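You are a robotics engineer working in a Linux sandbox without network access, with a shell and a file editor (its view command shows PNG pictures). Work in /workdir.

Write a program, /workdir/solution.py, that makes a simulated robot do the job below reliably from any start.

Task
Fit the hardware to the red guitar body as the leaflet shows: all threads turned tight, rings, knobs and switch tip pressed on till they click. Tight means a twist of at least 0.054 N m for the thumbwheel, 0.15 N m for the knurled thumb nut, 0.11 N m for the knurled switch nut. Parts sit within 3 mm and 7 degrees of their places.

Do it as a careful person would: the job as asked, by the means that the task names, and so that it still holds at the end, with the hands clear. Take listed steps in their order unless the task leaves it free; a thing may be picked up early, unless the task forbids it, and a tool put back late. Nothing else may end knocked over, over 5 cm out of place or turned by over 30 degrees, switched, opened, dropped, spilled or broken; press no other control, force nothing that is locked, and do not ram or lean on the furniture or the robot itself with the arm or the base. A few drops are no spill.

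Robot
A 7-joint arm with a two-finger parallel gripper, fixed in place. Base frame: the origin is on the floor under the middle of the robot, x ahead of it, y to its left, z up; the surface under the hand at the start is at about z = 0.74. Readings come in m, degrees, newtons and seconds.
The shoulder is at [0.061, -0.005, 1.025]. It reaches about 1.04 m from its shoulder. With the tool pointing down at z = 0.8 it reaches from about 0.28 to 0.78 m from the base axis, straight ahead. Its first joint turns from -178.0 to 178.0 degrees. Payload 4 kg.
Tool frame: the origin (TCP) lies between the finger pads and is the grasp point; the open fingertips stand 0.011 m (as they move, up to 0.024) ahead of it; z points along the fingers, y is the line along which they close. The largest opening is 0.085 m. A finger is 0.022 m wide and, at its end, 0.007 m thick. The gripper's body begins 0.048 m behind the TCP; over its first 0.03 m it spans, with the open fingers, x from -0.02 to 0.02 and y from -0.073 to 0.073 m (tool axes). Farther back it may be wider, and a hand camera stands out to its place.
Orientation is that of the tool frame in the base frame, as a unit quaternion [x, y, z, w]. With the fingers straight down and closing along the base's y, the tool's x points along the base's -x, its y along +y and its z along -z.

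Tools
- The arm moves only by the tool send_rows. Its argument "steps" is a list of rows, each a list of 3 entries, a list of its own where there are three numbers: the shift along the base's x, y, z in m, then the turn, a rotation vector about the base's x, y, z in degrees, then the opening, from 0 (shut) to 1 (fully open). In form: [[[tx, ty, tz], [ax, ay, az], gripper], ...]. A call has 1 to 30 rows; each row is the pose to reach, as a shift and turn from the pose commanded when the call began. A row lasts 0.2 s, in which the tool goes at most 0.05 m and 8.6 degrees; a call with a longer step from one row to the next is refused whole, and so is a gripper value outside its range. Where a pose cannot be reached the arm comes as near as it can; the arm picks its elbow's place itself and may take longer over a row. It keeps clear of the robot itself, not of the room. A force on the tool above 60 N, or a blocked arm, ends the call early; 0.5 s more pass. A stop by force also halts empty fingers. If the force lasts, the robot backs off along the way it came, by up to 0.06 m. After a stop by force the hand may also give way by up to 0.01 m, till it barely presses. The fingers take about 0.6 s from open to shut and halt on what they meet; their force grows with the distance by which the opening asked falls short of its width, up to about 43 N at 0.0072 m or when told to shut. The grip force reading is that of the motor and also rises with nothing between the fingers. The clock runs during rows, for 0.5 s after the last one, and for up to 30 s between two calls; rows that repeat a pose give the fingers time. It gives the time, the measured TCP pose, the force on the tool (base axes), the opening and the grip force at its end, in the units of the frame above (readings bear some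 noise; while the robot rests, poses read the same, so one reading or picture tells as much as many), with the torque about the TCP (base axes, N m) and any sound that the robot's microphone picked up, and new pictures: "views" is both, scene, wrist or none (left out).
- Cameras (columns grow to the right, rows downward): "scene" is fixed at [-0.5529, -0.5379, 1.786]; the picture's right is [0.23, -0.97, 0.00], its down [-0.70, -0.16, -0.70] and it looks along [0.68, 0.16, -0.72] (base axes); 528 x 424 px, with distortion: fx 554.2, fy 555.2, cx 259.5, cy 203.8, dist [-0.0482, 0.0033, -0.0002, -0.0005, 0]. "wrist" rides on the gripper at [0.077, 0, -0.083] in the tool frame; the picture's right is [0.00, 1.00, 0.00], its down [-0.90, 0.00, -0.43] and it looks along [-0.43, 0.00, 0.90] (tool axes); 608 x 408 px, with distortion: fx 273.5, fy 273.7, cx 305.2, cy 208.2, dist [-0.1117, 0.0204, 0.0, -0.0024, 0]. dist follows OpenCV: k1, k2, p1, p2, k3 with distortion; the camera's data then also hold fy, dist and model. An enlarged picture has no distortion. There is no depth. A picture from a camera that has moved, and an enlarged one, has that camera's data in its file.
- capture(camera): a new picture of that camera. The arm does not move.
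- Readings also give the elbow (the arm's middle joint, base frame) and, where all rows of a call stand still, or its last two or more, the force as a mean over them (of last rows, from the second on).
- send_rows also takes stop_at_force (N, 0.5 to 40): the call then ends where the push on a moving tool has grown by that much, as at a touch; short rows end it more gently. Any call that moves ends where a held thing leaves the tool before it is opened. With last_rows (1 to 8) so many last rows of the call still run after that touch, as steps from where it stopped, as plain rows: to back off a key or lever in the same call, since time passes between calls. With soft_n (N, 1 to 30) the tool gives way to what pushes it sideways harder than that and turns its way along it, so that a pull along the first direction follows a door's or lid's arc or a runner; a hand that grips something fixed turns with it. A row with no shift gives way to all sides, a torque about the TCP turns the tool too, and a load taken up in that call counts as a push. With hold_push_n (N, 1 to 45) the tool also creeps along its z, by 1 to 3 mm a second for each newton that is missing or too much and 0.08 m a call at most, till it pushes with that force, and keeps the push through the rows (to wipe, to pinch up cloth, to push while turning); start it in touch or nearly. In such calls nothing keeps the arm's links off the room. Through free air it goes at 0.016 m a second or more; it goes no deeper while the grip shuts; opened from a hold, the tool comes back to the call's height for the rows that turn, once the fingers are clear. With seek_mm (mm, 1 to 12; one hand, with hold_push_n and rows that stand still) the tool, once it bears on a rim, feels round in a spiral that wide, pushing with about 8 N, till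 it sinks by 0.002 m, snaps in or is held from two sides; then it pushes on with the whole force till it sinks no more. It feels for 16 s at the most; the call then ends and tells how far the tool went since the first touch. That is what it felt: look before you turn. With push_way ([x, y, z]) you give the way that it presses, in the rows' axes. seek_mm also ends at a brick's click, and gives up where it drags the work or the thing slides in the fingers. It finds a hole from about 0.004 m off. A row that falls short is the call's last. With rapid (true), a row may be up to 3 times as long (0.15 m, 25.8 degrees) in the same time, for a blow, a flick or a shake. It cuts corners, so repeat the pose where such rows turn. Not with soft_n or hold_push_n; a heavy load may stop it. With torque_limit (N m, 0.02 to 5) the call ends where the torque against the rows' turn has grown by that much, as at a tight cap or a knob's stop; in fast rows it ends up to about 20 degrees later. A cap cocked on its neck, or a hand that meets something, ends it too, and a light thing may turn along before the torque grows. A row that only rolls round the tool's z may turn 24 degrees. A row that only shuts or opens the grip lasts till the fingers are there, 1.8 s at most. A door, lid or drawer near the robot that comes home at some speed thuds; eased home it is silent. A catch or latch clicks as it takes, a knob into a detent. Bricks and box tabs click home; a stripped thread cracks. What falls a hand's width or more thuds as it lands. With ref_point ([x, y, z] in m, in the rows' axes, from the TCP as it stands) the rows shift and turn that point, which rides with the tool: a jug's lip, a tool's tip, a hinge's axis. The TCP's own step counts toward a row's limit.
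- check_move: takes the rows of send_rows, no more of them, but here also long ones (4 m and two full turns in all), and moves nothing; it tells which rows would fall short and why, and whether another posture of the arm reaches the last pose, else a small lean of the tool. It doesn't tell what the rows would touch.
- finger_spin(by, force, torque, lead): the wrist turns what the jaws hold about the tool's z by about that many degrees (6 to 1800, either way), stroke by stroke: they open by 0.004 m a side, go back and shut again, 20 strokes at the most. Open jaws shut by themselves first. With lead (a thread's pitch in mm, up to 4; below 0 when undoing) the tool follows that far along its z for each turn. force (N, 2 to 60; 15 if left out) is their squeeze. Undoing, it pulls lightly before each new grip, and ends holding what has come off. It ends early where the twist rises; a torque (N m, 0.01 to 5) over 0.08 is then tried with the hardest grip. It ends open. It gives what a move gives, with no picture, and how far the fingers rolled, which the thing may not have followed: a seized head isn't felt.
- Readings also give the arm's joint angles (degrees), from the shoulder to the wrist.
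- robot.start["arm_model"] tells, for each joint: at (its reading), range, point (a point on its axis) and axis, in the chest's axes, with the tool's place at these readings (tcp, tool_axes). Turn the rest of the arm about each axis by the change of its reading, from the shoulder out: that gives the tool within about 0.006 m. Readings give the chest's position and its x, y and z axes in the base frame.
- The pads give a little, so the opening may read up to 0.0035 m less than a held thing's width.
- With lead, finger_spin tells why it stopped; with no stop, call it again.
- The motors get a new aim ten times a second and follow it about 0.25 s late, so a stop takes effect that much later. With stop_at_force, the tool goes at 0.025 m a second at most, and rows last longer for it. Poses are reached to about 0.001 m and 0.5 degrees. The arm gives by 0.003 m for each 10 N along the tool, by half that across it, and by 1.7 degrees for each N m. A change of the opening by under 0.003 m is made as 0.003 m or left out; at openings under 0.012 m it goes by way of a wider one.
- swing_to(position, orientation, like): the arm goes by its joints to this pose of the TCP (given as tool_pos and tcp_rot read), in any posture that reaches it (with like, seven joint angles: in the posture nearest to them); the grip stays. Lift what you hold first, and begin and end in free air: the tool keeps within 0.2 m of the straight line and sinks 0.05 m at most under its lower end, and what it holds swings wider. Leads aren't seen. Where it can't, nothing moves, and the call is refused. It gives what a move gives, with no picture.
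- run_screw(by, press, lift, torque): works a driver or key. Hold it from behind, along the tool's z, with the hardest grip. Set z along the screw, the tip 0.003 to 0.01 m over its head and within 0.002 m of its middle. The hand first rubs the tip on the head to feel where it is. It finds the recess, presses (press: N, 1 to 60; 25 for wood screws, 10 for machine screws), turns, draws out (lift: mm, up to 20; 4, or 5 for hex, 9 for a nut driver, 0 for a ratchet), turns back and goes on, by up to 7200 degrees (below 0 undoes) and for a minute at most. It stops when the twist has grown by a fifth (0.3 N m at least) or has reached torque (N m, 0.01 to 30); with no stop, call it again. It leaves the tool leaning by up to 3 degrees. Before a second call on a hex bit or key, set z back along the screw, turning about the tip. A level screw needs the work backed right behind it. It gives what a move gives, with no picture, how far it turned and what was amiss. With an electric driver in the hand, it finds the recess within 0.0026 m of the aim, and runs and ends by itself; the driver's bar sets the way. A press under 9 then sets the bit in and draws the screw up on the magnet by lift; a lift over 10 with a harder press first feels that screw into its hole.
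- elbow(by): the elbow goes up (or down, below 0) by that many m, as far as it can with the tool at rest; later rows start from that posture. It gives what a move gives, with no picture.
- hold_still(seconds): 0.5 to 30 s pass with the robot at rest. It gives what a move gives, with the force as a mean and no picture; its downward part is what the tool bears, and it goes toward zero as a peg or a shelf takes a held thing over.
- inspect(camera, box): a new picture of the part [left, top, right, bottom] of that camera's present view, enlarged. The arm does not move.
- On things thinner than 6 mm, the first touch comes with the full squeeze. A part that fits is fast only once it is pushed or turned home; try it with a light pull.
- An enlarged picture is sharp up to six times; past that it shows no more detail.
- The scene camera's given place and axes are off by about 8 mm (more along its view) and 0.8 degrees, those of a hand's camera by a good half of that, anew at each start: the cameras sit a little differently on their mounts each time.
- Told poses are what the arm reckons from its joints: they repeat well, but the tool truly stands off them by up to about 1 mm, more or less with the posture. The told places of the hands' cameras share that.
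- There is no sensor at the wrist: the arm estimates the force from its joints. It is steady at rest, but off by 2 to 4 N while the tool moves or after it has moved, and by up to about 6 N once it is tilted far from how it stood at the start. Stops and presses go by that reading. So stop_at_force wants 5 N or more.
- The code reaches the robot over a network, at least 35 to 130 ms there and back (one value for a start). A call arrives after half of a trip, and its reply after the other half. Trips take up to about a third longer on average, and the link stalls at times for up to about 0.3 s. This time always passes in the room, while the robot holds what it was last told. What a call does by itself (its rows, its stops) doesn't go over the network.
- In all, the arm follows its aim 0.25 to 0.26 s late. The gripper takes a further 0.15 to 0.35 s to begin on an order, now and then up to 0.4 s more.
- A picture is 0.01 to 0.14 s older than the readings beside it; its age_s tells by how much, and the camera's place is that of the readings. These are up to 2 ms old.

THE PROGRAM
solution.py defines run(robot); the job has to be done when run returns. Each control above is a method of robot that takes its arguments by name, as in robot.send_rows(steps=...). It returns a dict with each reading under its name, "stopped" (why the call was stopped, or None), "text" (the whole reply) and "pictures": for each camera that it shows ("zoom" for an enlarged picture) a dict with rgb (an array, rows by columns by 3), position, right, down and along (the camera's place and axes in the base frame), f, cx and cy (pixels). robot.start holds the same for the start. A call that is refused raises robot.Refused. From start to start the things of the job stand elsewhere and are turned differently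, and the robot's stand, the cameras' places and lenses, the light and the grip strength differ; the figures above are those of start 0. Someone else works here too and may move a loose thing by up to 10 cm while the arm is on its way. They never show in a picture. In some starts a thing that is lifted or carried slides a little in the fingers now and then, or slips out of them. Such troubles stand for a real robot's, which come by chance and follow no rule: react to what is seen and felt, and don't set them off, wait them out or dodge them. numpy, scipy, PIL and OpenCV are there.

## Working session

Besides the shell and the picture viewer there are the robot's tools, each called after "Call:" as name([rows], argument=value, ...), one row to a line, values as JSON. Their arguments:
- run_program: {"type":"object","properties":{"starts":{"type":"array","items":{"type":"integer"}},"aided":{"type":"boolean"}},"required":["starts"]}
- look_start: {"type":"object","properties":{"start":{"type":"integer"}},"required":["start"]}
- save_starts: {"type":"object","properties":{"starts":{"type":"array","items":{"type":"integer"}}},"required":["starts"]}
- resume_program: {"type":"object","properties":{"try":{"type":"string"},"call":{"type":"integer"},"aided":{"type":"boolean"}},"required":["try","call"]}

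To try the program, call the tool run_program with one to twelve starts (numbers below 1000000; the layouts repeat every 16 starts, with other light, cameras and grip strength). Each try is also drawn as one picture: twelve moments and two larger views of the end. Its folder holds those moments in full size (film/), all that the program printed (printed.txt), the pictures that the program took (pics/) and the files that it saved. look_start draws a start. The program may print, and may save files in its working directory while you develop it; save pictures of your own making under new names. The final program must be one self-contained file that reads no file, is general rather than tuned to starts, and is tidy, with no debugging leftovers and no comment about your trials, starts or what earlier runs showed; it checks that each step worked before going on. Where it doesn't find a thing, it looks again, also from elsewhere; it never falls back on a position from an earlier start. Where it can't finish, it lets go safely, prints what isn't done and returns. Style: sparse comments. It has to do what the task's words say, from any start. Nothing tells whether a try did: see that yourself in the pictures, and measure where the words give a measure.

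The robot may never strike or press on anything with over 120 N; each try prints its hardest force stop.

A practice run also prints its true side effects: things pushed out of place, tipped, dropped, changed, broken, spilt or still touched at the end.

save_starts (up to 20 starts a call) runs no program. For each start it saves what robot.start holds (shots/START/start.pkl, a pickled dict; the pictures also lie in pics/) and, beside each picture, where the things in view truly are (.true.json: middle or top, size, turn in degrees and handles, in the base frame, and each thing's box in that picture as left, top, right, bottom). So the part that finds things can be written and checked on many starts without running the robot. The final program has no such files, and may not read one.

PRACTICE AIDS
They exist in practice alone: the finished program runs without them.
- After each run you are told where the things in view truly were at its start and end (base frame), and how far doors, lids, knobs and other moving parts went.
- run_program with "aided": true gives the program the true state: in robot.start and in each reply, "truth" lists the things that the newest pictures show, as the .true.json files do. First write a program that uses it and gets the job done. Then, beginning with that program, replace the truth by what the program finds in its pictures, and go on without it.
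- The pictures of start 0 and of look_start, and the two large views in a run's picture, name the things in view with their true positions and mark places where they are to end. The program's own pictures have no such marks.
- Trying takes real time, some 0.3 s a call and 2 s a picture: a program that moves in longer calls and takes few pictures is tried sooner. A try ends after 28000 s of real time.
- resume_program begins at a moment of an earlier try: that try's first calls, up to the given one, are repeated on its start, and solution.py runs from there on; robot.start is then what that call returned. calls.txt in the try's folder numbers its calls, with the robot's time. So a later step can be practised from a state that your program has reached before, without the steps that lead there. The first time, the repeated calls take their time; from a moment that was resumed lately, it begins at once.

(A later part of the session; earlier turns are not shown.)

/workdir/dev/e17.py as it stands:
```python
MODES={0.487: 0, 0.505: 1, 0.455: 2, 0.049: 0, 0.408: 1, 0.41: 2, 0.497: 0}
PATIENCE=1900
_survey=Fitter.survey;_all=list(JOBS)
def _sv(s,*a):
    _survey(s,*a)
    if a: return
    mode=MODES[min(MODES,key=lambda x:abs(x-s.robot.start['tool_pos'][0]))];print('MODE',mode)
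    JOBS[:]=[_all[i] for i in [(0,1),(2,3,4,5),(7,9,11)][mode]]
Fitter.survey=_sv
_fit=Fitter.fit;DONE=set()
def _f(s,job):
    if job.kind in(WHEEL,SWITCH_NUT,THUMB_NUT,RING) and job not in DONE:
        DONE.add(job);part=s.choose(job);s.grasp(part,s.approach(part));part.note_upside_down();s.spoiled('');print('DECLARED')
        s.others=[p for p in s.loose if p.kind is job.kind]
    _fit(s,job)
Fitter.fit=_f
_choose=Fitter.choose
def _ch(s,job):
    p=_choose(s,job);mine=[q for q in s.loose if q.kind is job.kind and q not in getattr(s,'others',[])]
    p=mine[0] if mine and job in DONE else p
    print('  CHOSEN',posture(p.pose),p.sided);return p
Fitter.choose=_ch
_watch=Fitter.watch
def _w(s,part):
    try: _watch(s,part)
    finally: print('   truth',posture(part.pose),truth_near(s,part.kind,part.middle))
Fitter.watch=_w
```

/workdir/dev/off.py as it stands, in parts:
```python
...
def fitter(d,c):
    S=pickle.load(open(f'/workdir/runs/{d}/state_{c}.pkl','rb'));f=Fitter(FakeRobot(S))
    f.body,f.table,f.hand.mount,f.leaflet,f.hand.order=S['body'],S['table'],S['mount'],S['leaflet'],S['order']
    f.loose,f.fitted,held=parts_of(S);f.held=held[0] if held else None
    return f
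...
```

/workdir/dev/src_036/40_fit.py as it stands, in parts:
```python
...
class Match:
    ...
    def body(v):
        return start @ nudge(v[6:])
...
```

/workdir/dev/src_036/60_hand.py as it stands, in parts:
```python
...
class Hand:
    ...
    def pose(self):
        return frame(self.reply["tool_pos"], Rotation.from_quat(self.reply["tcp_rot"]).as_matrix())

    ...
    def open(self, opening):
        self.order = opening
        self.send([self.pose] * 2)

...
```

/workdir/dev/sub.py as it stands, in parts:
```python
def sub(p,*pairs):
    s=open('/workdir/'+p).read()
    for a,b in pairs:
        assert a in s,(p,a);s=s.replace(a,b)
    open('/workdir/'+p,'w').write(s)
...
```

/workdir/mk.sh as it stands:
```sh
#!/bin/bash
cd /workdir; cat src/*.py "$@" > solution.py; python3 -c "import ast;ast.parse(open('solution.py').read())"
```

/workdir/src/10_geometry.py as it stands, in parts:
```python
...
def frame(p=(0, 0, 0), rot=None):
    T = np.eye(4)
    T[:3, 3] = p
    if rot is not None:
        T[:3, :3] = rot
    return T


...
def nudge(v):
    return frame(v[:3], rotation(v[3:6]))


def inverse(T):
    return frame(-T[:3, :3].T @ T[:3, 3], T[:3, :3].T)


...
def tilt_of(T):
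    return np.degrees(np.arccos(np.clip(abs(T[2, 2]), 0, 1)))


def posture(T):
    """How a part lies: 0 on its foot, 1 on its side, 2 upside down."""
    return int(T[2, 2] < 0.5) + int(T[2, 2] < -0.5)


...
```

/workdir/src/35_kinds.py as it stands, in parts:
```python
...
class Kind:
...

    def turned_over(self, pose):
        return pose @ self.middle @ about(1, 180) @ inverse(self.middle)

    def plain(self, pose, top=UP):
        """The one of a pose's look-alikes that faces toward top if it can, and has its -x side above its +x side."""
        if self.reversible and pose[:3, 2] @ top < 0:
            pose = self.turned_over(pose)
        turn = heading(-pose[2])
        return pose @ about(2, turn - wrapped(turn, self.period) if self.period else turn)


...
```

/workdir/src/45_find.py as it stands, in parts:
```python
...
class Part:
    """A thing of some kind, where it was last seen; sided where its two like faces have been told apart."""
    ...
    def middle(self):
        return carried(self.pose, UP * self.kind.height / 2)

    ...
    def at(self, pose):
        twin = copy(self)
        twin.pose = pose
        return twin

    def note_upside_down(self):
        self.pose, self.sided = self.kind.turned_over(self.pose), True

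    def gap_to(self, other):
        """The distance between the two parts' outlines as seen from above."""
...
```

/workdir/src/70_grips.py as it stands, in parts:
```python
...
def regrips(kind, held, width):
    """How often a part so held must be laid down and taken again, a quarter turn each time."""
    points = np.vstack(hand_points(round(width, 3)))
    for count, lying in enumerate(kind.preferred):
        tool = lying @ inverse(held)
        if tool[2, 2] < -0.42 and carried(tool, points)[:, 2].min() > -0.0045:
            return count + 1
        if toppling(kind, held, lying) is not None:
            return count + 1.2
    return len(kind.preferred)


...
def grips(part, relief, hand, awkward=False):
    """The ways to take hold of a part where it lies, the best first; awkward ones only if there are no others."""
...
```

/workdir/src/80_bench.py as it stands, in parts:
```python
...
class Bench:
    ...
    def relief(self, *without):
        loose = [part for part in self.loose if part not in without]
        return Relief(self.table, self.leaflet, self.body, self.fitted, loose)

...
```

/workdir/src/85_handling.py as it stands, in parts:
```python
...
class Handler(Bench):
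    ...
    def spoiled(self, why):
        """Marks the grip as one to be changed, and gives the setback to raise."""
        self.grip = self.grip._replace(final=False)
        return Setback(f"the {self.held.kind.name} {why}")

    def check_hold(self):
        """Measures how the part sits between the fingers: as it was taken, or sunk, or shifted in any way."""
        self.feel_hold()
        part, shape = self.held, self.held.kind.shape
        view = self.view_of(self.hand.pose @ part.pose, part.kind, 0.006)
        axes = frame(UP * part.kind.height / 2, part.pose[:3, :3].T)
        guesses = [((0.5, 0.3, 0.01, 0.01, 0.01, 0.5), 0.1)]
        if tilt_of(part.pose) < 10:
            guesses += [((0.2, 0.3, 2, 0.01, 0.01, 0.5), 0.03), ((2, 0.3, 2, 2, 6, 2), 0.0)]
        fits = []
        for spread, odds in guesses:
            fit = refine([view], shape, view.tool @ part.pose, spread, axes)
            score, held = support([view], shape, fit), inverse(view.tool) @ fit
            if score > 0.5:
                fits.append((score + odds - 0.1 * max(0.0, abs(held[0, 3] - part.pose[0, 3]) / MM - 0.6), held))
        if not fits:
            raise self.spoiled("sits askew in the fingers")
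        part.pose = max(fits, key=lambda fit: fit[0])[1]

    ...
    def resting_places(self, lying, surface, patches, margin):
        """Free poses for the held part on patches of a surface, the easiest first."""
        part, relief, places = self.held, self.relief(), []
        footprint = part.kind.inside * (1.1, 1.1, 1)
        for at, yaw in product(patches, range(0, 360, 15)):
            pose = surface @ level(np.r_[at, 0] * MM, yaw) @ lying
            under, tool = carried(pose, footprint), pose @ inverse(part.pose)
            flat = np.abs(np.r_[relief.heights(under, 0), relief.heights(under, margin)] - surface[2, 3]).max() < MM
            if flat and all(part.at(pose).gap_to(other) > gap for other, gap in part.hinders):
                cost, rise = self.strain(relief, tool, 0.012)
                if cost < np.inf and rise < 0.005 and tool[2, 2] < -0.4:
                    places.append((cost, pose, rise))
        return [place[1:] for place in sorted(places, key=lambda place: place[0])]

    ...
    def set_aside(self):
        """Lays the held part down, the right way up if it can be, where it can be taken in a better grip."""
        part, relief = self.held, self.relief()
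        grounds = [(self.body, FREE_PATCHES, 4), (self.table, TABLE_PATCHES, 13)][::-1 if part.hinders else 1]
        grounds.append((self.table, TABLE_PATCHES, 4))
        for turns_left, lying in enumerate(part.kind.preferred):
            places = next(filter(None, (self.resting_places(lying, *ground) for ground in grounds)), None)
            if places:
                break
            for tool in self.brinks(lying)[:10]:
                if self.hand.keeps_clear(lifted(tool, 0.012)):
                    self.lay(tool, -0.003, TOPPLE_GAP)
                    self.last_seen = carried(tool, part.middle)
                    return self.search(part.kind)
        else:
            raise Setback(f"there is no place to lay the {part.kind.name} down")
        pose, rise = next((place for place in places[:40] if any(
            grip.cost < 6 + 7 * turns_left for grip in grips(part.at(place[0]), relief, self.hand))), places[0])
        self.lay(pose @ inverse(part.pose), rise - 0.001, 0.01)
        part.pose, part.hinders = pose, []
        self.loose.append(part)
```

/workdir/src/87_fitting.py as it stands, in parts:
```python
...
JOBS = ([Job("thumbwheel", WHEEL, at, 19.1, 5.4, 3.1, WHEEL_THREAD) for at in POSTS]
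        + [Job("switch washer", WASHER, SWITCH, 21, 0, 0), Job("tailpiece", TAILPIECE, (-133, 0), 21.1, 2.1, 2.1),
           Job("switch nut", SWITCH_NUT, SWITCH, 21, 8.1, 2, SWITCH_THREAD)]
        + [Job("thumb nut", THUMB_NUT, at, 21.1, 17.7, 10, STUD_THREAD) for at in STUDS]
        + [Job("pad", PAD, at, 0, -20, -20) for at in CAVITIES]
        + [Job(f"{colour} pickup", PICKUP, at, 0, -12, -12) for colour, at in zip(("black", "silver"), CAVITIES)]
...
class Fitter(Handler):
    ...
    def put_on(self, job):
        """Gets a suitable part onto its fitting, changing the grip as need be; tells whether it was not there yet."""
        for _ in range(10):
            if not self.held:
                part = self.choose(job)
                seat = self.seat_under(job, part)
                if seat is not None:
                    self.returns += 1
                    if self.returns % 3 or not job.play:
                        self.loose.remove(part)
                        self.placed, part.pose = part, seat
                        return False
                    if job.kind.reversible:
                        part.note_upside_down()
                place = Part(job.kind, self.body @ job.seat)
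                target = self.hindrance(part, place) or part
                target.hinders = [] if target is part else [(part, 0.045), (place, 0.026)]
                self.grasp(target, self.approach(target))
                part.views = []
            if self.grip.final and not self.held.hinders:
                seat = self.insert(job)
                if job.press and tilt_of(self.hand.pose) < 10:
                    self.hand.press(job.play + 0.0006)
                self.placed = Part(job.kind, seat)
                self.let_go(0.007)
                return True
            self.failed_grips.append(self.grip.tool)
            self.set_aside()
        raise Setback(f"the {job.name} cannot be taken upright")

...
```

```bash
cd /workdir && python3 - <<'E'
exec(open('dev/sub.py').read())
sub('src/35_kinds.py',
('''    def turned_over(self, pose):''','''    def fall(self, lying):
        """From how high it may be let fall into a posture."""
        return 0.008 if self.reversible and lying is self.lying else 0.005

    def turned_over(self, pose):'''))
sub('src/45_find.py',('''    def note_upside_down(self):
        self.pose, self.sided = self.kind.turned_over(self.pose), True

''',''))
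sub('src/70_grips.py',("[:, 2].min() > -0.0045:","[:, 2].min() > 0.0005 - kind.fall(lying):"))
sub('src/85_handling.py',("rise < 0.005 and","rise < part.kind.fall(lying) and"),
('''    def check_hold(self):''','''    def upside_down(self):
        """Marks the held part as one to be turned over, and gives the setback to raise."""
        part = self.held
        part.pose, part.sided = part.kind.turned_over(part.pose), True
        return self.spoiled("does not catch, so it is taken to be upside down")

    def check_hold(self):'''))
sub('src/87_fitting.py',
('''                if seat is not None:
                    self.returns += 1
                    if self.returns % 3 or not job.play:
                        self.loose.remove(part)
                        self.placed, part.pose = part, seat
                        return False
                    if job.kind.reversible:
                        part.note_upside_down()
''','''                self.returns += seat is not None
                if seat is not None and (self.returns % 2 or not job.play):
                    self.loose.remove(part)
                    self.placed, part.pose = part, seat
                    return False
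'''),
('''                part.views = []
            if self.grip.final''','''                part.views = []
                if seat is not None and target is part and job.kind.reversible:
                    raise self.upside_down()
            if self.grip.final'''),
('''            part.note_upside_down()
            raise self.spoiled("does not catch its thread, so it is upside down")
''','''            raise self.upside_down()
'''))
sub('dev/e17.py',("part.note_upside_down();s.spoiled('')","s.upside_down()"))
E
cat > dev/t_edge.py <<'E'
exec(open('/workdir/dev/off.py').read())
import re
def states(d): return sorted(int(re.findall(r'state_(\d+)',p)[0]) for p in glob.glob(f'/workdir/runs/{d}/state_*.pkl'))
rnd=np.random.default_rng(0)
for d in sys.argv[1:]:
  for j in (0,4,5):
    for trial in range(5):
        f=fitter(d,states(d)[j]);job=JOBS[j];kind=job.kind;out=[];t=time.time()
        f.loose.remove(next(p for p in f.loose if p.kind is kind))
        p=Part(kind,kind.turned_over(f.body@frame([-.105,.103,0])));p.sided=True
        for n in range(6):
            G=grips(p,f.relief(),f.hand)
            if not G: out.append('NONE');break
            g=G[0];out.append(f'p{posture(p.pose)} t{tilt_of(g.tool):.0f} c{g.cost:.1f}')
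            if g.final:break
            p.pose=g.held;f.held=p;f.grip=g;f.hand.reply=dict(f.hand.reply,grip_width=g.width)
            f.lay=lambda tool,h,gap:out.append(f'[t{tilt_of(tool):.0f} r{h*1e3+1:.1f}]')
            f.set_aside();f.loose.remove(p);f.held=None
            P=p.pose@kind.middle@nudge(np.r_[rnd.normal(size=3)*.0005,np.radians(rnd.normal(size=3)*(3 if posture(p.pose)==1 else .1))])@inverse(kind.middle)
            p.pose=kind.plain(P,P[:3,2])
        print(kind.name,' '.join(out))
E
timeout 550 python3 dev/t_edge.py 034_start35 034_start40
```

```text
thumbwheel p2 t60 c17.7 [t30 r3.9] p1 t44 c9.8 [t44 r7.4] p0 t0 c1.2
thumbwheel p2 t60 c17.7 [t30 r3.9] p1 t44 c9.8 [t44 r7.4] p0 t0 c0.8
thumbwheel p2 t60 c17.7 [t30 r3.9] p1 t45 c9.8 [t44 r7.4] p0 t0 c0.7
thumbwheel p2 t60 c17.7 [t30 r3.9] p1 t42 c9.7 [t44 r7.4] p0 t0 c0.5
thumbwheel p2 t60 c17.7 [t30 r3.9] p1 t46 c9.9 [t44 r7.4] p0 t0 c0.5
switch nut p2 t60 c17.7 [t30 r3.4] p1 t47 c10.0 [t44 r5.9] p0 t0 c0.0
switch nut p2 t60 c17.7 [t30 r3.4] p1 t44 c9.8 [t44 r5.9] p0 t0 c0.0
switch nut p2 t60 c17.7 [t30 r3.4] p1 t44 c9.8 [t44 r5.9] p0 t0 c0.0
switch nut p2 t60 c17.7 [t30 r3.4] p1 t47 c10.0 [t44 r5.9] p0 t0 c0.0
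switch nut p2 t60 c17.7 [t30 r3.4] p1 t46 c9.9 [t44 r5.9] p0 t0 c0.0
thumb nut p2 t54 c17.1 [t36 r3.5] p1 t30 c10.0 [t60 r5.3] p0 t0 c0.0
thumb nut p2 t54 c17.1 [t36 r3.5] p1 t34 c10.3 [t60 r5.3] p0 t0 c0.0
thumb nut p2 t54 c17.1 [t36 r3.5] p1 t28 c10.0 [t60 r5.3] p0 t0 c0.0
thumb nut p2 t54 c17.1 [t36 r3.5] p1 t32 c10.1 [t60 r5.3] p0 t0 c0.0
thumb nut p2 t54 c17.1 [t36 r3.5] p1 t33 c10.2 [t60 r5.3] p0 t0 c0.0
thumbwheel p2 t60 c17.7 [t30 r3.9] p1 t45 c9.9 [t44 r7.4] p0 t0 c0.5
thumbwheel p2 t60 c17.7 [t30 r3.9] p1 t42 c9.8 [t44 r7.4] p0 t0 c1.2
thumbwheel p2 t60 c17.7 [t30 r3.9] p1 t44 c10.0 [t44 r7.4] p0 t0 c1.2
thumbwheel p2 t60 c17.7 [t30 r3.9] p1 t45 c9.9 [t44 r7.4] p0 t0 c1.0
thumbwheel p2 t60 c17.7 [t30 r3.9] p1 t49 c10.2 [t44 r7.4] p0 t0 c2.3
switch nut p2 t60 c17.7 [t30 r3.4] p1 t51 c10.4 [t44 r6.0] p0 t0 c0.0
switch nut p2 t60 c17.7 [t30 r3.4] p1 t44 c9.9 [t44 r5.9] p0 t0 c0.0
switch nut p2 t60 c17.7 [t30 r3.4] p1 t42 c9.8 [t44 r5.9] p0 t0 c0.0
switch nut p2 t60 c17.7 [t30 r3.4] p1 t47 c10.1 [t44 r5.9] p0 t0 c1.0
switch nut p2 t60 c17.7 [t30 r3.4] p1 t48 c10.2 [t44 r5.9] p0 t0 c0.0
thumb nut p2 t54 c17.1 [t36 r3.5] p1 t31 c10.1 [t60 r5.3] p0 t0 c0.0
thumb nut p2 t54 c17.1 [t36 r3.5] p1 t2 c14.5 [t0 r0.0] p1 t3 c14.6 [t0 r0.0] p1 t30 c10.2 [t60 r5.3] p0 t0 c0.0
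thumb nut p2 t54 c17.1 [t36 r3.5] p1 t3 c14.6 [t0 r0.0] p1 t29 c10.1 [t60 r5.3] p0 t0 c0.0
thumb nut p2 t54 c17.1 [t36 r3.5] p1 t3 c14.5 [t0 r0.0] p1 t2 c14.5 [t0 r0.0] p1 t1 c14.4 [t0 r0.0] p1 t3 c14.5 [t0 r0.0] p1 t3 c14.6 [t0 r0.0]
thumb nut p2 t54 c17.1 [t36 r3.5] p1 t2 c14.5 [t0 r0.0] p1 t1 c14.4 [t0 r0.0] p1 t3 c14.5 [t0 r0.0] p1 t1 c14.4 [t0 r0.0] p1 t3 c14.5 [t0 r0.0]
```

```bash
cd /workdir && python3 - <<'E'
exec(open('dev/sub.py').read())
sub('src/85_handling.py',
('''        pose, rise = next((place for place in places[:40] if any(
            grip.cost < 6 + 7 * turns_left for grip in grips(part.at(place[0]), relief, self.hand))), places[0])
''','''
        def prospects(place):
            return sum(grip.cost < 6 + 7 * turns_left for grip in grips(part.at(place[0]), relief, self.hand))
        pose, rise = next((place for need in ((4, 1) if turns_left else (1,)) for place in places[:40]
                           if prospects(place) >= need), places[0])
'''))
E
time timeout 550 python3 dev/t_edge.py 034_start40 034_start37 034_start43 | awk '{print $1,$2,NF}' | sort | uniq -c; timeout 300 python3 dev/t_flip.py 034_start40 2>&1 | tail -3
```

```text
     15 switch nut 15
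     15 thumb nut 15
     15 thumbwheel p2 14
    p=Part(kind,f.body@job.seat);p.note_upside_down()
                                 ^^^^^^^^^^^^^^^^^^
AttributeError: 'Part' object has no attribute 'note_upside_down'
real	1m48.649s
user	1m36.725s
sys	0m1.698s
```

```bash
cd /workdir && ./mk.sh && cp -r src dev/src_038 && python3 -m pyflakes solution.py 2>&1 | head; awk 'length>125' solution.py | wc -l
```

```text
python3.13: No module named pyflakes
0
```

Call:
run_program(starts=[63,64,65,66,67,68,69,70,71,72,73,74])

```text
start 63: the program ran to its end; ended at 1599 s after 744 calls; force stops 0; side effects: none; picture: runs/038_start63/film.png
truly, at the start (base frame, m): pickup pad middle [-0.015, -0.597, 0.744], turned -159.0 degrees; silver pickup middle [-0.071, -0.688, 0.751], turned -143.0 degrees; pickup pad middle [0.332, -0.188, 0.744], turned -135.0 degrees; black pickup middle [0.457, -0.076, 0.751], turned 47.0 degrees; guitar bridge middle [0.545, -0.328, 0.747], turned -143.0 degrees; tailpiece middle [0.617, -0.442, 0.747], turned -56.0 degrees; switch washer middle [0.033, -0.729, 0.749], turned -135.0 degrees; pickguard middle [0.145, -0.779, 0.749], turned -135.0 degrees; pickup ring middle [0.096, -0.707, 0.743], turned -133.0 degrees; pickup ring middle [0.435, -0.268, 0.743], turned -130.0 degrees; thumbwheel middle [0.466, -0.211, 0.751], turned -135.0 degrees; knurled thumb nut middle [0.41, -0.148, 0.745], turned 60.0 degrees; thumbwheel middle [0.516, -0.188, 0.744], turned -139.0 degrees; knurled thumb nut middle [0.537, -0.137, 0.745], turned -90.0 degrees; gold knob middle [-0.137, -0.608, 0.747], turned 79.0 degrees; gold knob middle [0.551, -0.247, 0.747], turned 144.0 degrees
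truly, at the end (base frame, m): silver pickup middle [0.218, -0.522, 0.785], turned -135.0 degrees; black pickup middle [0.282, -0.459, 0.785], turned 45.0 degrees; guitar bridge middle [0.314, -0.428, 0.801], turned -135.0 degrees; tailpiece middle [0.345, -0.396, 0.795], turned -136.0 degrees; switch washer middle [0.223, -0.647, 0.787], turned -114.0 degrees; pickguard middle [0.164, -0.472, 0.794], turned -135.0 degrees; pickup ring middle [0.282, -0.459, 0.79], turned -135.0 degrees; pickup ring middle [0.218, -0.522, 0.79], turned -135.0 degrees; thumbwheel middle [0.34, -0.454, 0.792], turned -168.0 degrees; knurled thumb nut middle [0.316, -0.368, 0.801], turned 17.0 degrees; thumbwheel middle [0.288, -0.401, 0.792], turned -172.0 degrees; knurled thumb nut middle [0.374, -0.426, 0.801], turned -129.0 degrees; gold knob middle [0.211, -0.4, 0.795], turned 115.0 degrees; gold knob middle [0.23, -0.351, 0.795], turned 107.0 degrees; black knob middle [0.266, -0.316, 0.795], turned 119.0 degrees; black knob middle [0.317, -0.306, 0.795], turned -134.0 degrees
All the hardware is fitted.

start 64: the program ran to its end; ended at 4327 s after 2424 calls; force stops 0; side effects: none; picture: runs/038_start64/film.png
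truly, at the start (base frame, m): pickup pad middle [0.151, -0.432, 0.744], turned -133.0 degrees; silver pickup middle [0.024, -0.487, 0.751], turned 65.0 degrees; pickup pad middle [0.521, -0.099, 0.744], turned -130.0 degrees; black pickup middle [0.56, 0.051, 0.751], turned -163.0 degrees; guitar bridge middle [0.711, -0.276, 0.747], turned -122.0 degrees; tailpiece middle [0.798, -0.285, 0.747], turned 29.0 degrees; switch washer middle [0.162, -0.609, 0.746], turned -128.0 degrees; pickguard middle [0.286, -0.637, 0.749], turned -135.0 degrees; pickup ring middle [0.194, -0.532, 0.743], turned 26.0 degrees; pickup ring middle [0.595, -0.164, 0.743], turned -128.0 degrees; thumbwheel middle [0.614, -0.08, 0.747], turned -138.0 degrees; knurled thumb nut middle [0.707, -0.124, 0.745], turned -99.0 degrees; thumbwheel middle [0.655, -0.041, 0.744], turned -141.0 degrees; knurled thumb nut middle [0.526, -0.008, 0.745], turned -150.0 degrees; gold knob middle [0.104, -0.554, 0.747], turned -91.0 degrees; gold knob middle [0.71, -0.208, 0.747], turned -126.0 degrees
truly, at the end (base frame, m): pickup pad middle [0.151, -0.432, 0.744], turned -133.0 degrees; silver pickup middle [0.024, -0.487, 0.751], turned 65.0 degrees; pickup pad middle [0.521, -0.099, 0.744], turned -130.0 degrees; black pickup middle [0.56, 0.051, 0.751], turned -163.0 degrees; guitar bridge middle [0.711, -0.276, 0.747], turned -122.0 degrees; tailpiece middle [0.485, -0.255, 0.796], turned 45.0 degrees; switch washer middle [0.365, -0.506, 0.787], turned -63.0 degrees; pickguard middle [0.766, -0.177, 0.741], turned 105.0 degrees; pickup ring middle [0.194, -0.532, 0.743], turned 26.0 degrees; pickup ring middle [0.595, -0.164, 0.743], turned -128.0 degrees; thumbwheel middle [0.428, -0.261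, 0.792], turned -112.0 degrees; knurled thumb nut middle [0.707, -0.124, 0.745], turned -99.0 degrees; thumbwheel middle [0.48, -0.313, 0.792], turned -156.0 degrees; knurled thumb nut middle [0.526, -0.008, 0.745], turned -150.0 degrees; gold knob middle [0.104, -0.554, 0.747], turned -91.0 degrees; gold knob middle [0.71, -0.208, 0.747], turned -126.0 degrees
Setback: the arm was held up on its way (stopped in row 8: the held thing left the tool; the commanded pose is now the measured one).
Also, the switch nut has slipped out of the fingers.
Setback: the switch nut is not where it was.
Setback: the switch nut had to be dragged to a better place.
Setback: the switch nut cannot be gripped where it seems to lie.
Setback: the switch nut cannot be gripped where it seems to lie.
Setback: the switch nut is not where it was.
Setback: the switch nut cannot be gripped where it seems to lie.
Setback: the switch nut is not where it was.
Setback: the switch nut cannot be gripped where it seems to lie.
Setback: the switch nut is not where it was.
Setback: the switch nut cannot be gripped where it seems to lie.
Setback: the switch nut cannot be gripped where it seems to lie.
Setback: the switch nut cannot be gripped where it seems to lie.
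Setback: the switch nut is not where it was.
Setback: the switch nut is not where it was.
Setback: the switch nut is not where it was.
Setback: the switch nut cannot be gripped where it seems to lie.
Setback: the switch nut cannot be gripped where it seems to lie.
Setback: the switch nut is not where it was.
Setback: the switch nut cannot be gripped where it seems to lie.
Setback: the switch nut is not where it was.
Setback: the switch nut cannot be gripped where it seems to lie.
Setback: the switch nut is not where it was.
Setback: the switch nut is not where it was.
Setback: the switch nut cannot be gripped where it seems to lie.
Setback: the switch nut is not where it was.
Setback: the switch nut is not where it was.
Setback: the switch nut cannot be gripped where it seems to lie.
Setback: the switch nut is not where it was.
Setback: the switch nut cannot be gripped where it seems to lie.
Giving up: too many setbacks in a row.
Not fitted: switch nut, thumb nut, thumb nut, pad, pad, black pickup, silver pickup, ring, ring, pickguard, bridge, switch tip, black knob, black knob, gold knob, gold knob

start 65: the program ran to its end; ended at 1865 s after 849 calls; force stops 0; side effects: none; picture: runs/038_start65/film.png
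truly, at the start (base frame, m): pickup pad middle [0.525, -0.259, 0.744], turned -121.0 degrees; silver pickup middle [0.48, -0.343, 0.751], turned -74.0 degrees; pickup pad middle [0.432, 0.246, 0.744], turned -103.0 degrees; black pickup middle [0.439, 0.342, 0.751], turned -87.0 degrees; guitar bridge middle [0.781, 0.284, 0.747], turned -38.0 degrees; tailpiece middle [0.702, 0.321, 0.747], turned -179.0 degrees; switch washer middle [0.589, -0.342, 0.749], turned -90.0 degrees; pickguard middle [0.703, -0.298, 0.749], turned -90.0 degrees; pickup ring middle [0.646, -0.407, 0.745], turned 76.0 degrees; pickup ring middle [0.62, 0.258, 0.743], turned -116.0 degrees; thumbwheel middle [0.529, 0.33, 0.751], turned -90.0 degrees; knurled thumb nut middle [0.635, 0.355, 0.745], turned -35.0 degrees; thumbwheel middle [0.529, 0.38, 0.751], turned -90.0 degrees; knurled thumb nut middle [0.383, 0.191, 0.745], turned 98.0 degrees; gold knob middle [0.405, -0.421, 0.747], turned -155.0 degrees; gold knob middle [0.803, 0.371, 0.747], turned 88.0 degrees
truly, at the end (base frame, m): silver pickup middle [0.574, -0.066, 0.785], turned -90.0 degrees; black pickup middle [0.574, 0.024, 0.785], turned -90.0 degrees; guitar bridge middle [0.574, 0.068, 0.801], turned -90.0 degrees; tailpiece middle [0.573, 0.112, 0.795], turned 89.0 degrees; switch washer middle [0.665, -0.15, 0.787], turned -82.0 degrees; pickguard middle [0.5, -0.07, 0.794], turned -90.0 degrees; pickup ring middle [0.574, 0.024, 0.79], turned 90.0 degrees; pickup ring middle [0.574, -0.066, 0.79], turned -90.0 degrees; thumbwheel middle [0.611, 0.068, 0.792], turned -116.0 degrees; knurled thumb nut middle [0.532, 0.112, 0.801], turned -68.0 degrees; thumbwheel middle [0.537, 0.068, 0.792], turned -116.0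 degrees; knurled thumb nut middle [0.614, 0.112, 0.801], turned 61.0 degrees; gold knob middle [0.461, 0.062, 0.795], turned -100.0 degrees; gold knob middle [0.482, 0.014, 0.795], turned 64.0 degrees; black knob middle [0.46, 0.113, 0.795], turned -109.0 degrees; black knob middle [0.489, 0.156, 0.795], turned 138.0 degrees
All the hardware is fitted.

start 66: the program ran to its end; ended at 1957 s after 916 calls; force stops 0; side effects: none; picture: runs/038_start66/film.png
truly, at the start (base frame, m): pickup pad middle [0.077, -0.535, 0.744], turned 135.0 degrees; silver pickup middle [0.355, -0.71, 0.751], turned -147.0 degrees; pickup pad middle [0.489, -0.066, 0.744], turned -130.0 degrees; black pickup middle [0.539, -0.014, 0.751], turned 35.0 degrees; guitar bridge middle [0.698, -0.162, 0.747], turned -121.0 degrees; tailpiece middle [0.817, -0.29, 0.747], turned 110.0 degrees; switch washer middle [0.175, -0.588, 0.749], turned -135.0 degrees; pickguard middle [0.286, -0.637, 0.749], turned -135.0 degrees; pickup ring middle [0.233, -0.557, 0.743], turned -49.0 degrees; pickup ring middle [0.588, -0.151, 0.743], turned 35.0 degrees; thumbwheel middle [0.614, -0.078, 0.748], turned -130.0 degrees; knurled thumb nut middle [0.638, 0.032, 0.745], turned -76.0 degrees; thumbwheel middle [0.643, -0.035, 0.751], turned -135.0 degrees; knurled thumb nut middle [0.583, 0.023, 0.745], turned -24.0 degrees; gold knob middle [0.217, -0.719, 0.747], turned 60.0 degrees; gold knob middle [0.747, -0.249, 0.747], turned -177.0 degrees
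truly, at the end (base frame, m): silver pickup middle [0.36, -0.382, 0.785], turned -135.0 degrees; black pickup middle [0.423, -0.317, 0.785], turned 45.0 degrees; guitar bridge middle [0.455, -0.286, 0.801], turned -135.0 degrees; tailpiece middle [0.485, -0.255, 0.795], turned -134.0 degrees; pickguard middle [0.304, -0.332, 0.794], turned -135.0 degrees; pickup ring middle [0.423, -0.317, 0.79], turned 45.0 degrees; pickup ring middle [0.36, -0.381, 0.79], turned -135.0 degrees; thumbwheel middle [0.428, -0.26, 0.792], turned -102.0 degrees; knurled thumb nut middle [0.456, -0.226, 0.801], turned -141.0 degrees; thumbwheel middle [0.481, -0.312, 0.792], turned -172.0 degrees; knurled thumb nut middle [0.515, -0.284, 0.801], turned -79.0 degrees; gold knob middle [0.37, -0.211, 0.795], turned 107.0 degrees; gold knob middle [0.351, -0.26, 0.795], turned 167.0 degrees; black knob middle [0.406, -0.175, 0.795], turned -43.0 degrees; black knob middle [0.457, -0.165, 0.795], turned 136.0 degrees; electric guitar body middle [0.405, -0.335, 0.776], turned -135.0 degrees
All the hardware is fitted.

start 67: the program ran to its end; ended at 1858 s after 874 calls; force stops 0; side effects: none; picture: runs/038_start67/film.png
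truly, at the start (base frame, m): pickup pad middle [0.038, -0.496, 0.744], turned -142.0 degrees; silver pickup middle [0.002, -0.571, 0.751], turned -138.0 degrees; pickup pad middle [0.432, -0.126, 0.744], turned -120.0 degrees; black pickup middle [0.502, -0.199, 0.751], turned -116.0 degrees; guitar bridge middle [0.531, -0.009, 0.747], turned 55.0 degrees; tailpiece middle [0.695, -0.263, 0.747], turned -163.0 degrees; switch washer middle [0.104, -0.658, 0.749], turned -135.0 degrees; pickguard middle [0.208, -0.692, 0.749], turned -130.0 degrees; pickup ring middle [0.145, -0.577, 0.743], turned -141.0 degrees; pickup ring middle [0.699, -0.393, 0.743], turned 37.0 degrees; thumbwheel middle [0.537, -0.141, 0.751], turned -135.0 degrees; knurled thumb nut middle [0.628, -0.213, 0.745], turned -71.0 degrees; thumbwheel middle [0.572, -0.105, 0.751], turned -135.0 degrees; knurled thumb nut middle [0.507, -0.093, 0.745], turned -141.0 degrees; gold knob middle [0.262, -0.805, 0.747], turned -119.0 degrees; gold knob middle [0.645, -0.153, 0.747], turned -148.0 degrees
truly, at the end (base frame, m): silver pickup middle [0.289, -0.452, 0.785], turned -135.0 degrees; black pickup middle [0.353, -0.388, 0.785], turned -135.0 degrees; guitar bridge middle [0.383, -0.357, 0.801], turned 45.0 degrees; tailpiece middle [0.415, -0.326, 0.795], turned -134.0 degrees; switch washer middle [0.294, -0.576, 0.787], turned -118.0 degrees; pickguard middle [0.234, -0.403, 0.794], turned -135.0 degrees; pickup ring middle [0.353, -0.388, 0.79], turned -135.0 degrees; pickup ring middle [0.289, -0.452, 0.79], turned 45.0 degrees; thumbwheel middle [0.41, -0.383, 0.792], turned -137.0 degrees; knurled thumb nut middle [0.386, -0.297, 0.801], turned -119.0 degrees; thumbwheel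 middle [0.358, -0.331, 0.792], turned -118.0 degrees; knurled thumb nut middle [0.444, -0.355, 0.801], turned 164.0 degrees; gold knob middle [0.28, -0.33, 0.795], turned -102.0 degrees; gold knob middle [0.3, -0.281, 0.795], turned -178.0 degrees; black knob middle [0.336, -0.245, 0.795], turned -100.0 degrees; black knob middle [0.387, -0.235, 0.795], turned -132.0 degrees
Setback: the arm was held up on its way (stopped in row 6: the held thing left the tool; the commanded pose is now the measured one).
Also, the ring has slipped out of the fingers.
Setback: the arm was held up on its way (stopped in row 6: the held thing left the tool; the commanded pose is now the measured one).
Also, the ring has slipped out of the fingers.
Setback: the arm was held up on its way (stopped in row 8: the held thing left the tool; the commanded pose is now the measured one).
Also, the ring has slipped out of the fingers.
All the hardware is fitted.

start 68: the program ran to its end; ended at 1890 s after 886 calls; force stops 0; side effects: none; picture: runs/038_start68/film.png
truly, at the start (base frame, m): pickup pad middle [0.422, -0.417, 0.744], turned 178.0 degrees; silver pickup middle [0.748, -0.551, 0.751], turned -81.0 degrees; pickup pad middle [0.348, 0.105, 0.744], turned 29.0 degrees; black pickup middle [0.409, 0.243, 0.751], turned 111.0 degrees; guitar bridge middle [0.787, 0.209, 0.747], turned 66.0 degrees; tailpiece middle [0.636, 0.202, 0.747], turned 66.0 degrees; switch washer middle [0.556, -0.511, 0.746], turned -94.0 degrees; pickguard middle [0.653, -0.446, 0.749], turned -88.0 degrees; pickup ring middle [0.507, -0.535, 0.745], turned 60.0 degrees; pickup ring middle [0.445, 0.127, 0.743], turned 145.0 degrees; thumbwheel middle [0.493, 0.184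, 0.744], turned -95.0 degrees; knurled thumb nut middle [0.559, 0.108, 0.745], turned 10.0 degrees; thumbwheel middle [0.509, 0.227, 0.744], turned -81.0 degrees; knurled thumb nut middle [0.66, 0.275, 0.745], turned -115.0 degrees; gold knob middle [0.382, -0.501, 0.747], turned 127.0 degrees; gold knob middle [0.626, 0.117, 0.747], turned 166.0 degrees
truly, at the end (base frame, m): silver pickup middle [0.524, -0.215, 0.785], turned 90.0 degrees; black pickup middle [0.524, -0.125, 0.785], turned 91.0 degrees; guitar bridge middle [0.523, -0.081, 0.801], turned 90.0 degrees; tailpiece middle [0.523, -0.037, 0.795], turned 89.0 degrees; switch washer middle [0.616, -0.299, 0.787], turned -59.0 degrees; pickguard middle [0.45, -0.219, 0.794], turned -90.0 degrees; pickup ring middle [0.524, -0.215, 0.79], turned 90.0 degrees; pickup ring middle [0.524, -0.125, 0.79], turned 91.0 degrees; thumbwheel middle [0.486, -0.081, 0.792], turned -134.0 degrees; knurled thumb nut middle [0.482, -0.037, 0.801], turned -12.0 degrees; thumbwheel middle [0.56, -0.081, 0.792], turned -109.0 degrees; knurled thumb nut middle [0.564, -0.037, 0.801], turned -157.0 degrees; gold knob middle [0.432, -0.135, 0.795], turned 169.0 degrees; gold knob middle [0.41, -0.087, 0.795], turned 137.0 degrees; black knob middle [0.439, 0.007, 0.795], turned 148.0 degrees; black knob middle [0.41, -0.036, 0.795], turned 86.0 degrees
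Setback: the pickup was not gripped.
All the hardware is fitted.

start 69: the program ran to its end; ended at 1709 s after 816 calls; force stops 0; side effects: none; picture: runs/038_start69/film.png
truly, at the start (base frame, m): pickup pad middle [0.022, -0.655, 0.744], turned 1.0 degrees; silver pickup middle [0.076, -0.575, 0.751], turned -174.0 degrees; pickup pad middle [0.704, -0.121, 0.744], turned -108.0 degrees; black pickup middle [0.534, -0.015, 0.751], turned 0.0 degrees; guitar bridge middle [0.6, -0.273, 0.747], turned -141.0 degrees; tailpiece middle [0.709, -0.224, 0.747], turned -51.0 degrees; switch washer middle [0.139, -0.623, 0.749], turned -135.0 degrees; pickguard middle [0.251, -0.673, 0.749], turned -135.0 degrees; pickup ring middle [0.182, -0.573, 0.743], turned -135.0 degrees; pickup ring middle [0.529, -0.185, 0.743], turned -136.0 degrees; thumbwheel middle [0.58, -0.121, 0.744], turned -132.0 degrees; knurled thumb nut middle [0.489, -0.083, 0.745], turned 79.0 degrees; thumbwheel middle [0.634, -0.096, 0.745], turned -145.0 degrees; knurled thumb nut middle [0.652, -0.165, 0.745], turned 141.0 degrees; gold knob middle [0.312, -0.761, 0.747], turned 154.0 degrees; gold knob middle [0.756, -0.318, 0.747], turned 102.0 degrees
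truly, at the end (base frame, m): silver pickup middle [0.324, -0.416, 0.785], turned -135.0 degrees; black pickup middle [0.389, -0.353, 0.785], turned 45.0 degrees; guitar bridge middle [0.42, -0.322, 0.801], turned -136.0 degrees; tailpiece middle [0.451, -0.29, 0.795], turned -135.0 degrees; switch washer middle [0.329, -0.54, 0.787], turned -122.0 degrees; pickguard middle [0.27, -0.366, 0.794], turned -135.0 degrees; pickup ring middle [0.388, -0.352, 0.79], turned -135.0 degrees; pickup ring middle [0.324, -0.416, 0.79], turned 44.0 degrees; thumbwheel middle [0.446, -0.348, 0.792], turned -103.0 degrees; knurled thumb nut middle [0.48, -0.32, 0.801], turned 35.0 degrees; thumbwheel middle [0.394, -0.295, 0.792], turned -133.0 degrees; knurled thumb nut middle [0.422, -0.261, 0.801], turned 105.0 degrees; gold knob middle [0.317, -0.294, 0.795], turned 176.0 degrees; gold knob middle [0.336, -0.245, 0.795], turned 84.0 degrees; black knob middle [0.423, -0.2, 0.795], turned 110.0 degrees; black knob middle [0.372, -0.209, 0.795], turned 156.0 degrees
All the hardware is fitted.

start 70: the program ran to its end; ended at 1828 s after 867 calls; force stops 0; side effects: none; picture: runs/038_start70/film.png
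truly, at the start (base frame, m): pickup pad middle [0.657, 0.363, 0.744], turned 32.0 degrees; silver pickup middle [0.42, 0.09, 0.751], turned -30.0 degrees; pickup pad middle [0.073, 0.79, 0.744], turned -44.0 degrees; black pickup middle [-0.071, 0.615, 0.751], turned -144.0 degrees; guitar bridge middle [0.182, 0.788, 0.747], turned 9.0 degrees; tailpiece middle [0.283, 0.84, 0.747], turned -178.0 degrees; switch washer middle [0.552, 0.21, 0.749], turned -45.0 degrees; pickguard middle [0.602, 0.322, 0.749], turned -45.0 degrees; pickup ring middle [0.48, 0.237, 0.743], turned -56.0 degrees; pickup ring middle [-0.007, 0.689, 0.744], turned 1.0 degrees; thumbwheel middle [0.034, 0.643, 0.751], turned -45.0 degrees; knurled thumb nut middle [0.004, 0.464, 0.745], turned 118.0 degrees; thumbwheel middle [0.008, 0.691, 0.748], turned -54.0 degrees; knurled thumb nut middle [0.169, 0.665, 0.745], turned -130.0 degrees; gold knob middle [0.584, 0.264, 0.748], turned -58.0 degrees; gold knob middle [0.027, 0.58, 0.747], turned -10.0 degrees
truly, at the end (base frame, m): silver pickup middle [0.346, 0.396, 0.785], turned -45.0 degrees; black pickup middle [0.282, 0.458, 0.785], turned 135.0 degrees; guitar bridge middle [0.251, 0.489, 0.801], turned -44.0 degrees; tailpiece middle [0.219, 0.52, 0.795], turned 135.0 degrees; switch washer middle [0.471, 0.4, 0.787], turned -11.0 degrees; pickguard middle [0.297, 0.34, 0.794], turned -45.0 degrees; pickup ring middle [0.346, 0.395, 0.79], turned -45.0 degrees; pickup ring middle [0.282, 0.458, 0.79], turned -45.0 degrees; thumbwheel middle [0.277, 0.516, 0.792], turned -105.0 degrees; knurled thumb nut middle [0.191, 0.492, 0.801], turned 52.0 degrees; thumbwheel middle [0.225, 0.463, 0.792], turned -37.0 degrees; knurled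 thumb nut middle [0.249, 0.55, 0.801], turned 179.0 degrees; gold knob middle [0.224, 0.386, 0.795], turned -22.0 degrees; gold knob middle [0.176, 0.405, 0.795], turned -30.0 degrees; black knob middle [0.13, 0.492, 0.795], turned 52.0 degrees; black knob middle [0.139, 0.441, 0.795], turned 2.0 degrees
Setback: the thumb nut was not gripped.
All the hardware is fitted.

start 71: the program ran to its end; ended at 1853 s after 867 calls; force stops 0; side effects: none; picture: runs/038_start71/film.png
truly, at the start (base frame, m): pickup pad middle [0.058, -0.561, 0.744], turned -130.0 degrees; silver pickup middle [0.05, -0.663, 0.751], turned -144.0 degrees; pickup pad middle [0.544, -0.095, 0.744], turned -110.0 degrees; black pickup middle [0.477, -0.157, 0.751], turned 66.0 degrees; guitar bridge middle [0.657, -0.344, 0.747], turned -102.0 degrees; tailpiece middle [0.714, -0.463, 0.747], turned -68.0 degrees; switch washer middle [0.104, -0.729, 0.749], turned -135.0 degrees; pickguard middle [0.216, -0.779, 0.749], turned -135.0 degrees; pickup ring middle [0.181, -0.688, 0.743], turned -137.0 degrees; pickup ring middle [0.513, -0.277, 0.743], turned -135.0 degrees; thumbwheel middle [0.549, -0.221, 0.744], turned -133.0 degrees; knurled thumb nut middle [0.399, -0.193, 0.745], turned -64.0 degrees; thumbwheel middle [0.572, -0.176, 0.751], turned -135.0 degrees; knurled thumb nut middle [0.481, -0.297, 0.745], turned -146.0 degrees; gold knob middle [0.341, -0.847, 0.747], turned -13.0 degrees; gold knob middle [0.765, -0.304, 0.747], turned 9.0 degrees
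truly, at the end (base frame, m): silver pickup middle [0.289, -0.523, 0.785], turned -135.0 degrees; black pickup middle [0.353, -0.459, 0.785], turned 46.0 degrees; guitar bridge middle [0.383, -0.427, 0.801], turned -134.0 degrees; tailpiece middle [0.415, -0.395, 0.795], turned -135.0 degrees; pickguard middle [0.234, -0.474, 0.794], turned -135.0 degrees; pickup ring middle [0.353, -0.459, 0.79], turned -134.0 degrees; pickup ring middle [0.289, -0.522, 0.79], turned -134.0 degrees; thumbwheel middle [0.357, -0.401, 0.792], turned -139.0 degrees; knurled thumb nut middle [0.444, -0.425, 0.801], turned -95.0 degrees; thumbwheel middle [0.41, -0.453, 0.792], turned 157.0 degrees; knurled thumb nut middle [0.385, -0.367, 0.801], turned 120.0 degrees; gold knob middle [0.28, -0.401, 0.795], turned -140.0 degrees; gold knob middle [0.299, -0.352, 0.795], turned -24.0 degrees; black knob middle [0.335, -0.316, 0.795], turned -66.0 degrees; black knob middle [0.386, -0.306, 0.795], turned -144.0 degrees; electric guitar body middle [0.335, -0.476, 0.776], turned -135.0 degrees
All the hardware is fitted.

start 72: the program ran to its end; ended at 1802 s after 798 calls; force stops 0; side effects: none; picture: runs/038_start72/film.png
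truly, at the start (base frame, m): pickup pad middle [0.006, -0.52, 0.744], turned -135.0 degrees; silver pickup middle [-0.034, -0.6, 0.751], turned -16.0 degrees; pickup pad middle [0.38, -0.166, 0.744], turned -159.0 degrees; black pickup middle [0.439, -0.076, 0.751], turned -94.0 degrees; guitar bridge middle [0.681, -0.402, 0.747], turned -51.0 degrees; tailpiece middle [0.643, -0.289, 0.747], turned 146.0 degrees; switch washer middle [0.069, -0.694, 0.749], turned -135.0 degrees; pickguard middle [0.18, -0.743, 0.749], turned -135.0 degrees; pickup ring middle [0.079, -0.602, 0.743], turned 145.0 degrees; pickup ring middle [0.488, -0.273, 0.743], turned 41.0 degrees; thumbwheel middle [0.501, -0.176, 0.751], turned -135.0 degrees; knurled thumb nut middle [0.577, -0.342, 0.745], turned -90.0 degrees; thumbwheel middle [0.56, -0.168, 0.745], turned -125.0 degrees; knurled thumb nut middle [0.235, -0.233, 0.745], turned 77.0 degrees; gold knob middle [0.157, -0.668, 0.747], turned 139.0 degrees; gold knob middle [0.617, -0.184, 0.747], turned 174.0 degrees
truly, at the end (base frame, m): silver pickup middle [0.254, -0.485, 0.785], turned 44.0 degrees; black pickup middle [0.317, -0.422, 0.785], turned -135.0 degrees; guitar bridge middle [0.349, -0.391, 0.801], turned -136.0 degrees; tailpiece middle [0.38, -0.36, 0.795], turned 45.0 degrees; switch washer middle [0.258, -0.609, 0.787], turned -83.0 degrees; pickguard middle [0.199, -0.435, 0.794], turned -135.0 degrees; pickup ring middle [0.318, -0.422, 0.79], turned -135.0 degrees; pickup ring middle [0.253, -0.485, 0.79], turned -136.0 degrees; thumbwheel middle [0.375, -0.418, 0.792], turned -156.0 degrees; knurled thumb nut middle [0.409, -0.39, 0.801], turned -120.0 degrees; thumbwheel middle [0.323,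 -0.365, 0.792], turned -134.0 degrees; knurled thumb nut middle [0.351, -0.331, 0.801], turned 72.0 degrees; gold knob middle [0.265, -0.315, 0.795], turned 158.0 degrees; gold knob middle [0.246, -0.364, 0.795], turned 131.0 degrees; black knob middle [0.302, -0.279, 0.795], turned 96.0 degrees; black knob middle [0.353, -0.27, 0.795], turned 99.0 degrees
All the hardware is fitted.

start 73: the program ran to its end; ended at 1687 s after 777 calls; force stops 0; side effects: none; picture: runs/038_start73/film.png
truly, at the start (base frame, m): pickup pad middle [0.08, -0.46, 0.744], turned -138.0 degrees; silver pickup middle [0.005, -0.504, 0.751], turned 101.0 degrees; pickup pad middle [0.448, -0.064, 0.744], turned -134.0 degrees; black pickup middle [0.529, -0.042, 0.751], turned -55.0 degrees; guitar bridge middle [0.723, -0.249, 0.747], turned -46.0 degrees; tailpiece middle [0.759, -0.349, 0.747], turned -122.0 degrees; switch washer middle [0.139, -0.623, 0.749], turned -135.0 degrees; pickguard middle [0.259, -0.675, 0.749], turned -141.0 degrees; pickup ring middle [0.169, -0.567, 0.743], turned 41.0 degrees; pickup ring middle [0.558, -0.17, 0.743], turned 72.0 degrees; thumbwheel middle [0.586, -0.117, 0.744], turned -127.0 degrees; knurled thumb nut middle [0.58, 0.015, 0.745], turned -99.0 degrees; thumbwheel middle [0.607, -0.07, 0.751], turned -135.0 degrees; knurled thumb nut middle [0.438, -0.116, 0.745], turned -48.0 degrees; gold knob middle [0.025, -0.591, 0.747], turned 152.0 degrees; gold knob middle [0.629, -0.241, 0.747], turned 114.0 degrees
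truly, at the end (base frame, m): silver pickup middle [0.324, -0.418, 0.785], turned -135.0 degrees; black pickup middle [0.387, -0.354, 0.785], turned -135.0 degrees; guitar bridge middle [0.419, -0.322, 0.801], turned -135.0 degrees; tailpiece middle [0.45, -0.291, 0.795], turned -135.0 degrees; switch washer middle [0.33, -0.541, 0.787], turned -122.0 degrees; pickguard middle [0.268, -0.368, 0.794], turned -135.0 degrees; pickup ring middle [0.324, -0.417, 0.79], turned 46.0 degrees; pickup ring middle [0.387, -0.353, 0.79], turned 45.0 degrees; thumbwheel middle [0.445, -0.348, 0.792], turned -140.0 degrees; knurled thumb nut middle [0.479, -0.32, 0.801], turned -152.0 degrees; thumbwheel middle [0.392, -0.296, 0.792], turned 163.0 degrees; knurled thumb nut middle [0.421, -0.262, 0.801], turned -114.0 degrees; gold knob middle [0.315, -0.295, 0.795], turned -165.0 degrees; gold knob middle [0.334, -0.246, 0.795], turned 92.0 degrees; black knob middle [0.37, -0.21, 0.795], turned 178.0 degrees; black knob middle [0.421, -0.2, 0.795], turned -91.0 degrees
All the hardware is fitted.

start 74: the program ran to its end; ended at 1913 s after 911 calls; force stops 0; side effects: none; picture: runs/038_start74/film.png
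truly, at the start (base frame, m): pickup pad middle [0.117, -0.692, 0.744], turned -42.0 degrees; silver pickup middle [0.034, -0.605, 0.751], turned 48.0 degrees; pickup pad middle [0.545, -0.177, 0.744], turned -152.0 degrees; black pickup middle [0.575, -0.091, 0.751], turned 70.0 degrees; guitar bridge middle [0.758, -0.147, 0.747], turned -122.0 degrees; tailpiece middle [0.802, -0.423, 0.747], turned -173.0 degrees; switch washer middle [0.21, -0.694, 0.749], turned -135.0 degrees; pickguard middle [0.322, -0.743, 0.749], turned -135.0 degrees; pickup ring middle [0.173, -0.619, 0.743], turned 59.0 degrees; pickup ring middle [0.61, -0.257, 0.743], turned -133.0 degrees; thumbwheel middle [0.643, -0.176, 0.751], turned -135.0 degrees; knurled thumb nut middle [0.763, -0.298, 0.745], turned 173.0 degrees; thumbwheel middle [0.695, -0.156, 0.744], turned -144.0 degrees; knurled thumb nut middle [0.489, -0.121, 0.745], turned -83.0 degrees; gold knob middle [0.209, -0.409, 0.747], turned -18.0 degrees; gold knob middle [0.716, -0.274, 0.747], turned -9.0 degrees
truly, at the end (base frame, m): silver pickup middle [0.395, -0.488, 0.785], turned 45.0 degrees; black pickup middle [0.458, -0.424, 0.785], turned 45.0 degrees; guitar bridge middle [0.49, -0.393, 0.801], turned -135.0 degrees; tailpiece middle [0.521, -0.361, 0.795], turned -135.0 degrees; pickguard middle [0.34, -0.438, 0.794], turned -135.0 degrees; pickup ring middle [0.458, -0.424, 0.79], turned 45.0 degrees; pickup ring middle [0.395, -0.488, 0.79], turned 45.0 degrees; thumbwheel middle [0.516, -0.419, 0.792], turned 127.0 degrees; knurled thumb nut middle [0.491, -0.333, 0.801], turned -83.0 degrees; thumbwheel middle [0.463, -0.367, 0.792], turned -175.0 degrees; knurled thumb nut middle [0.549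, -0.391, 0.801], turned -125.0 degrees; gold knob middle [0.386, -0.366, 0.795], turned -7.0 degrees; gold knob middle [0.405, -0.317, 0.795], turned -26.0 degrees; black knob middle [0.492, -0.271, 0.795], turned 50.0 degrees; black knob middle [0.441, -0.281, 0.795], turned -134.0 degrees; electric guitar body middle [0.44, -0.442, 0.776], turned -135.0 degrees
Setback: the thumb nut was not gripped.
Setback: the pickguard was not gripped.
All the hardware is fitted.
```

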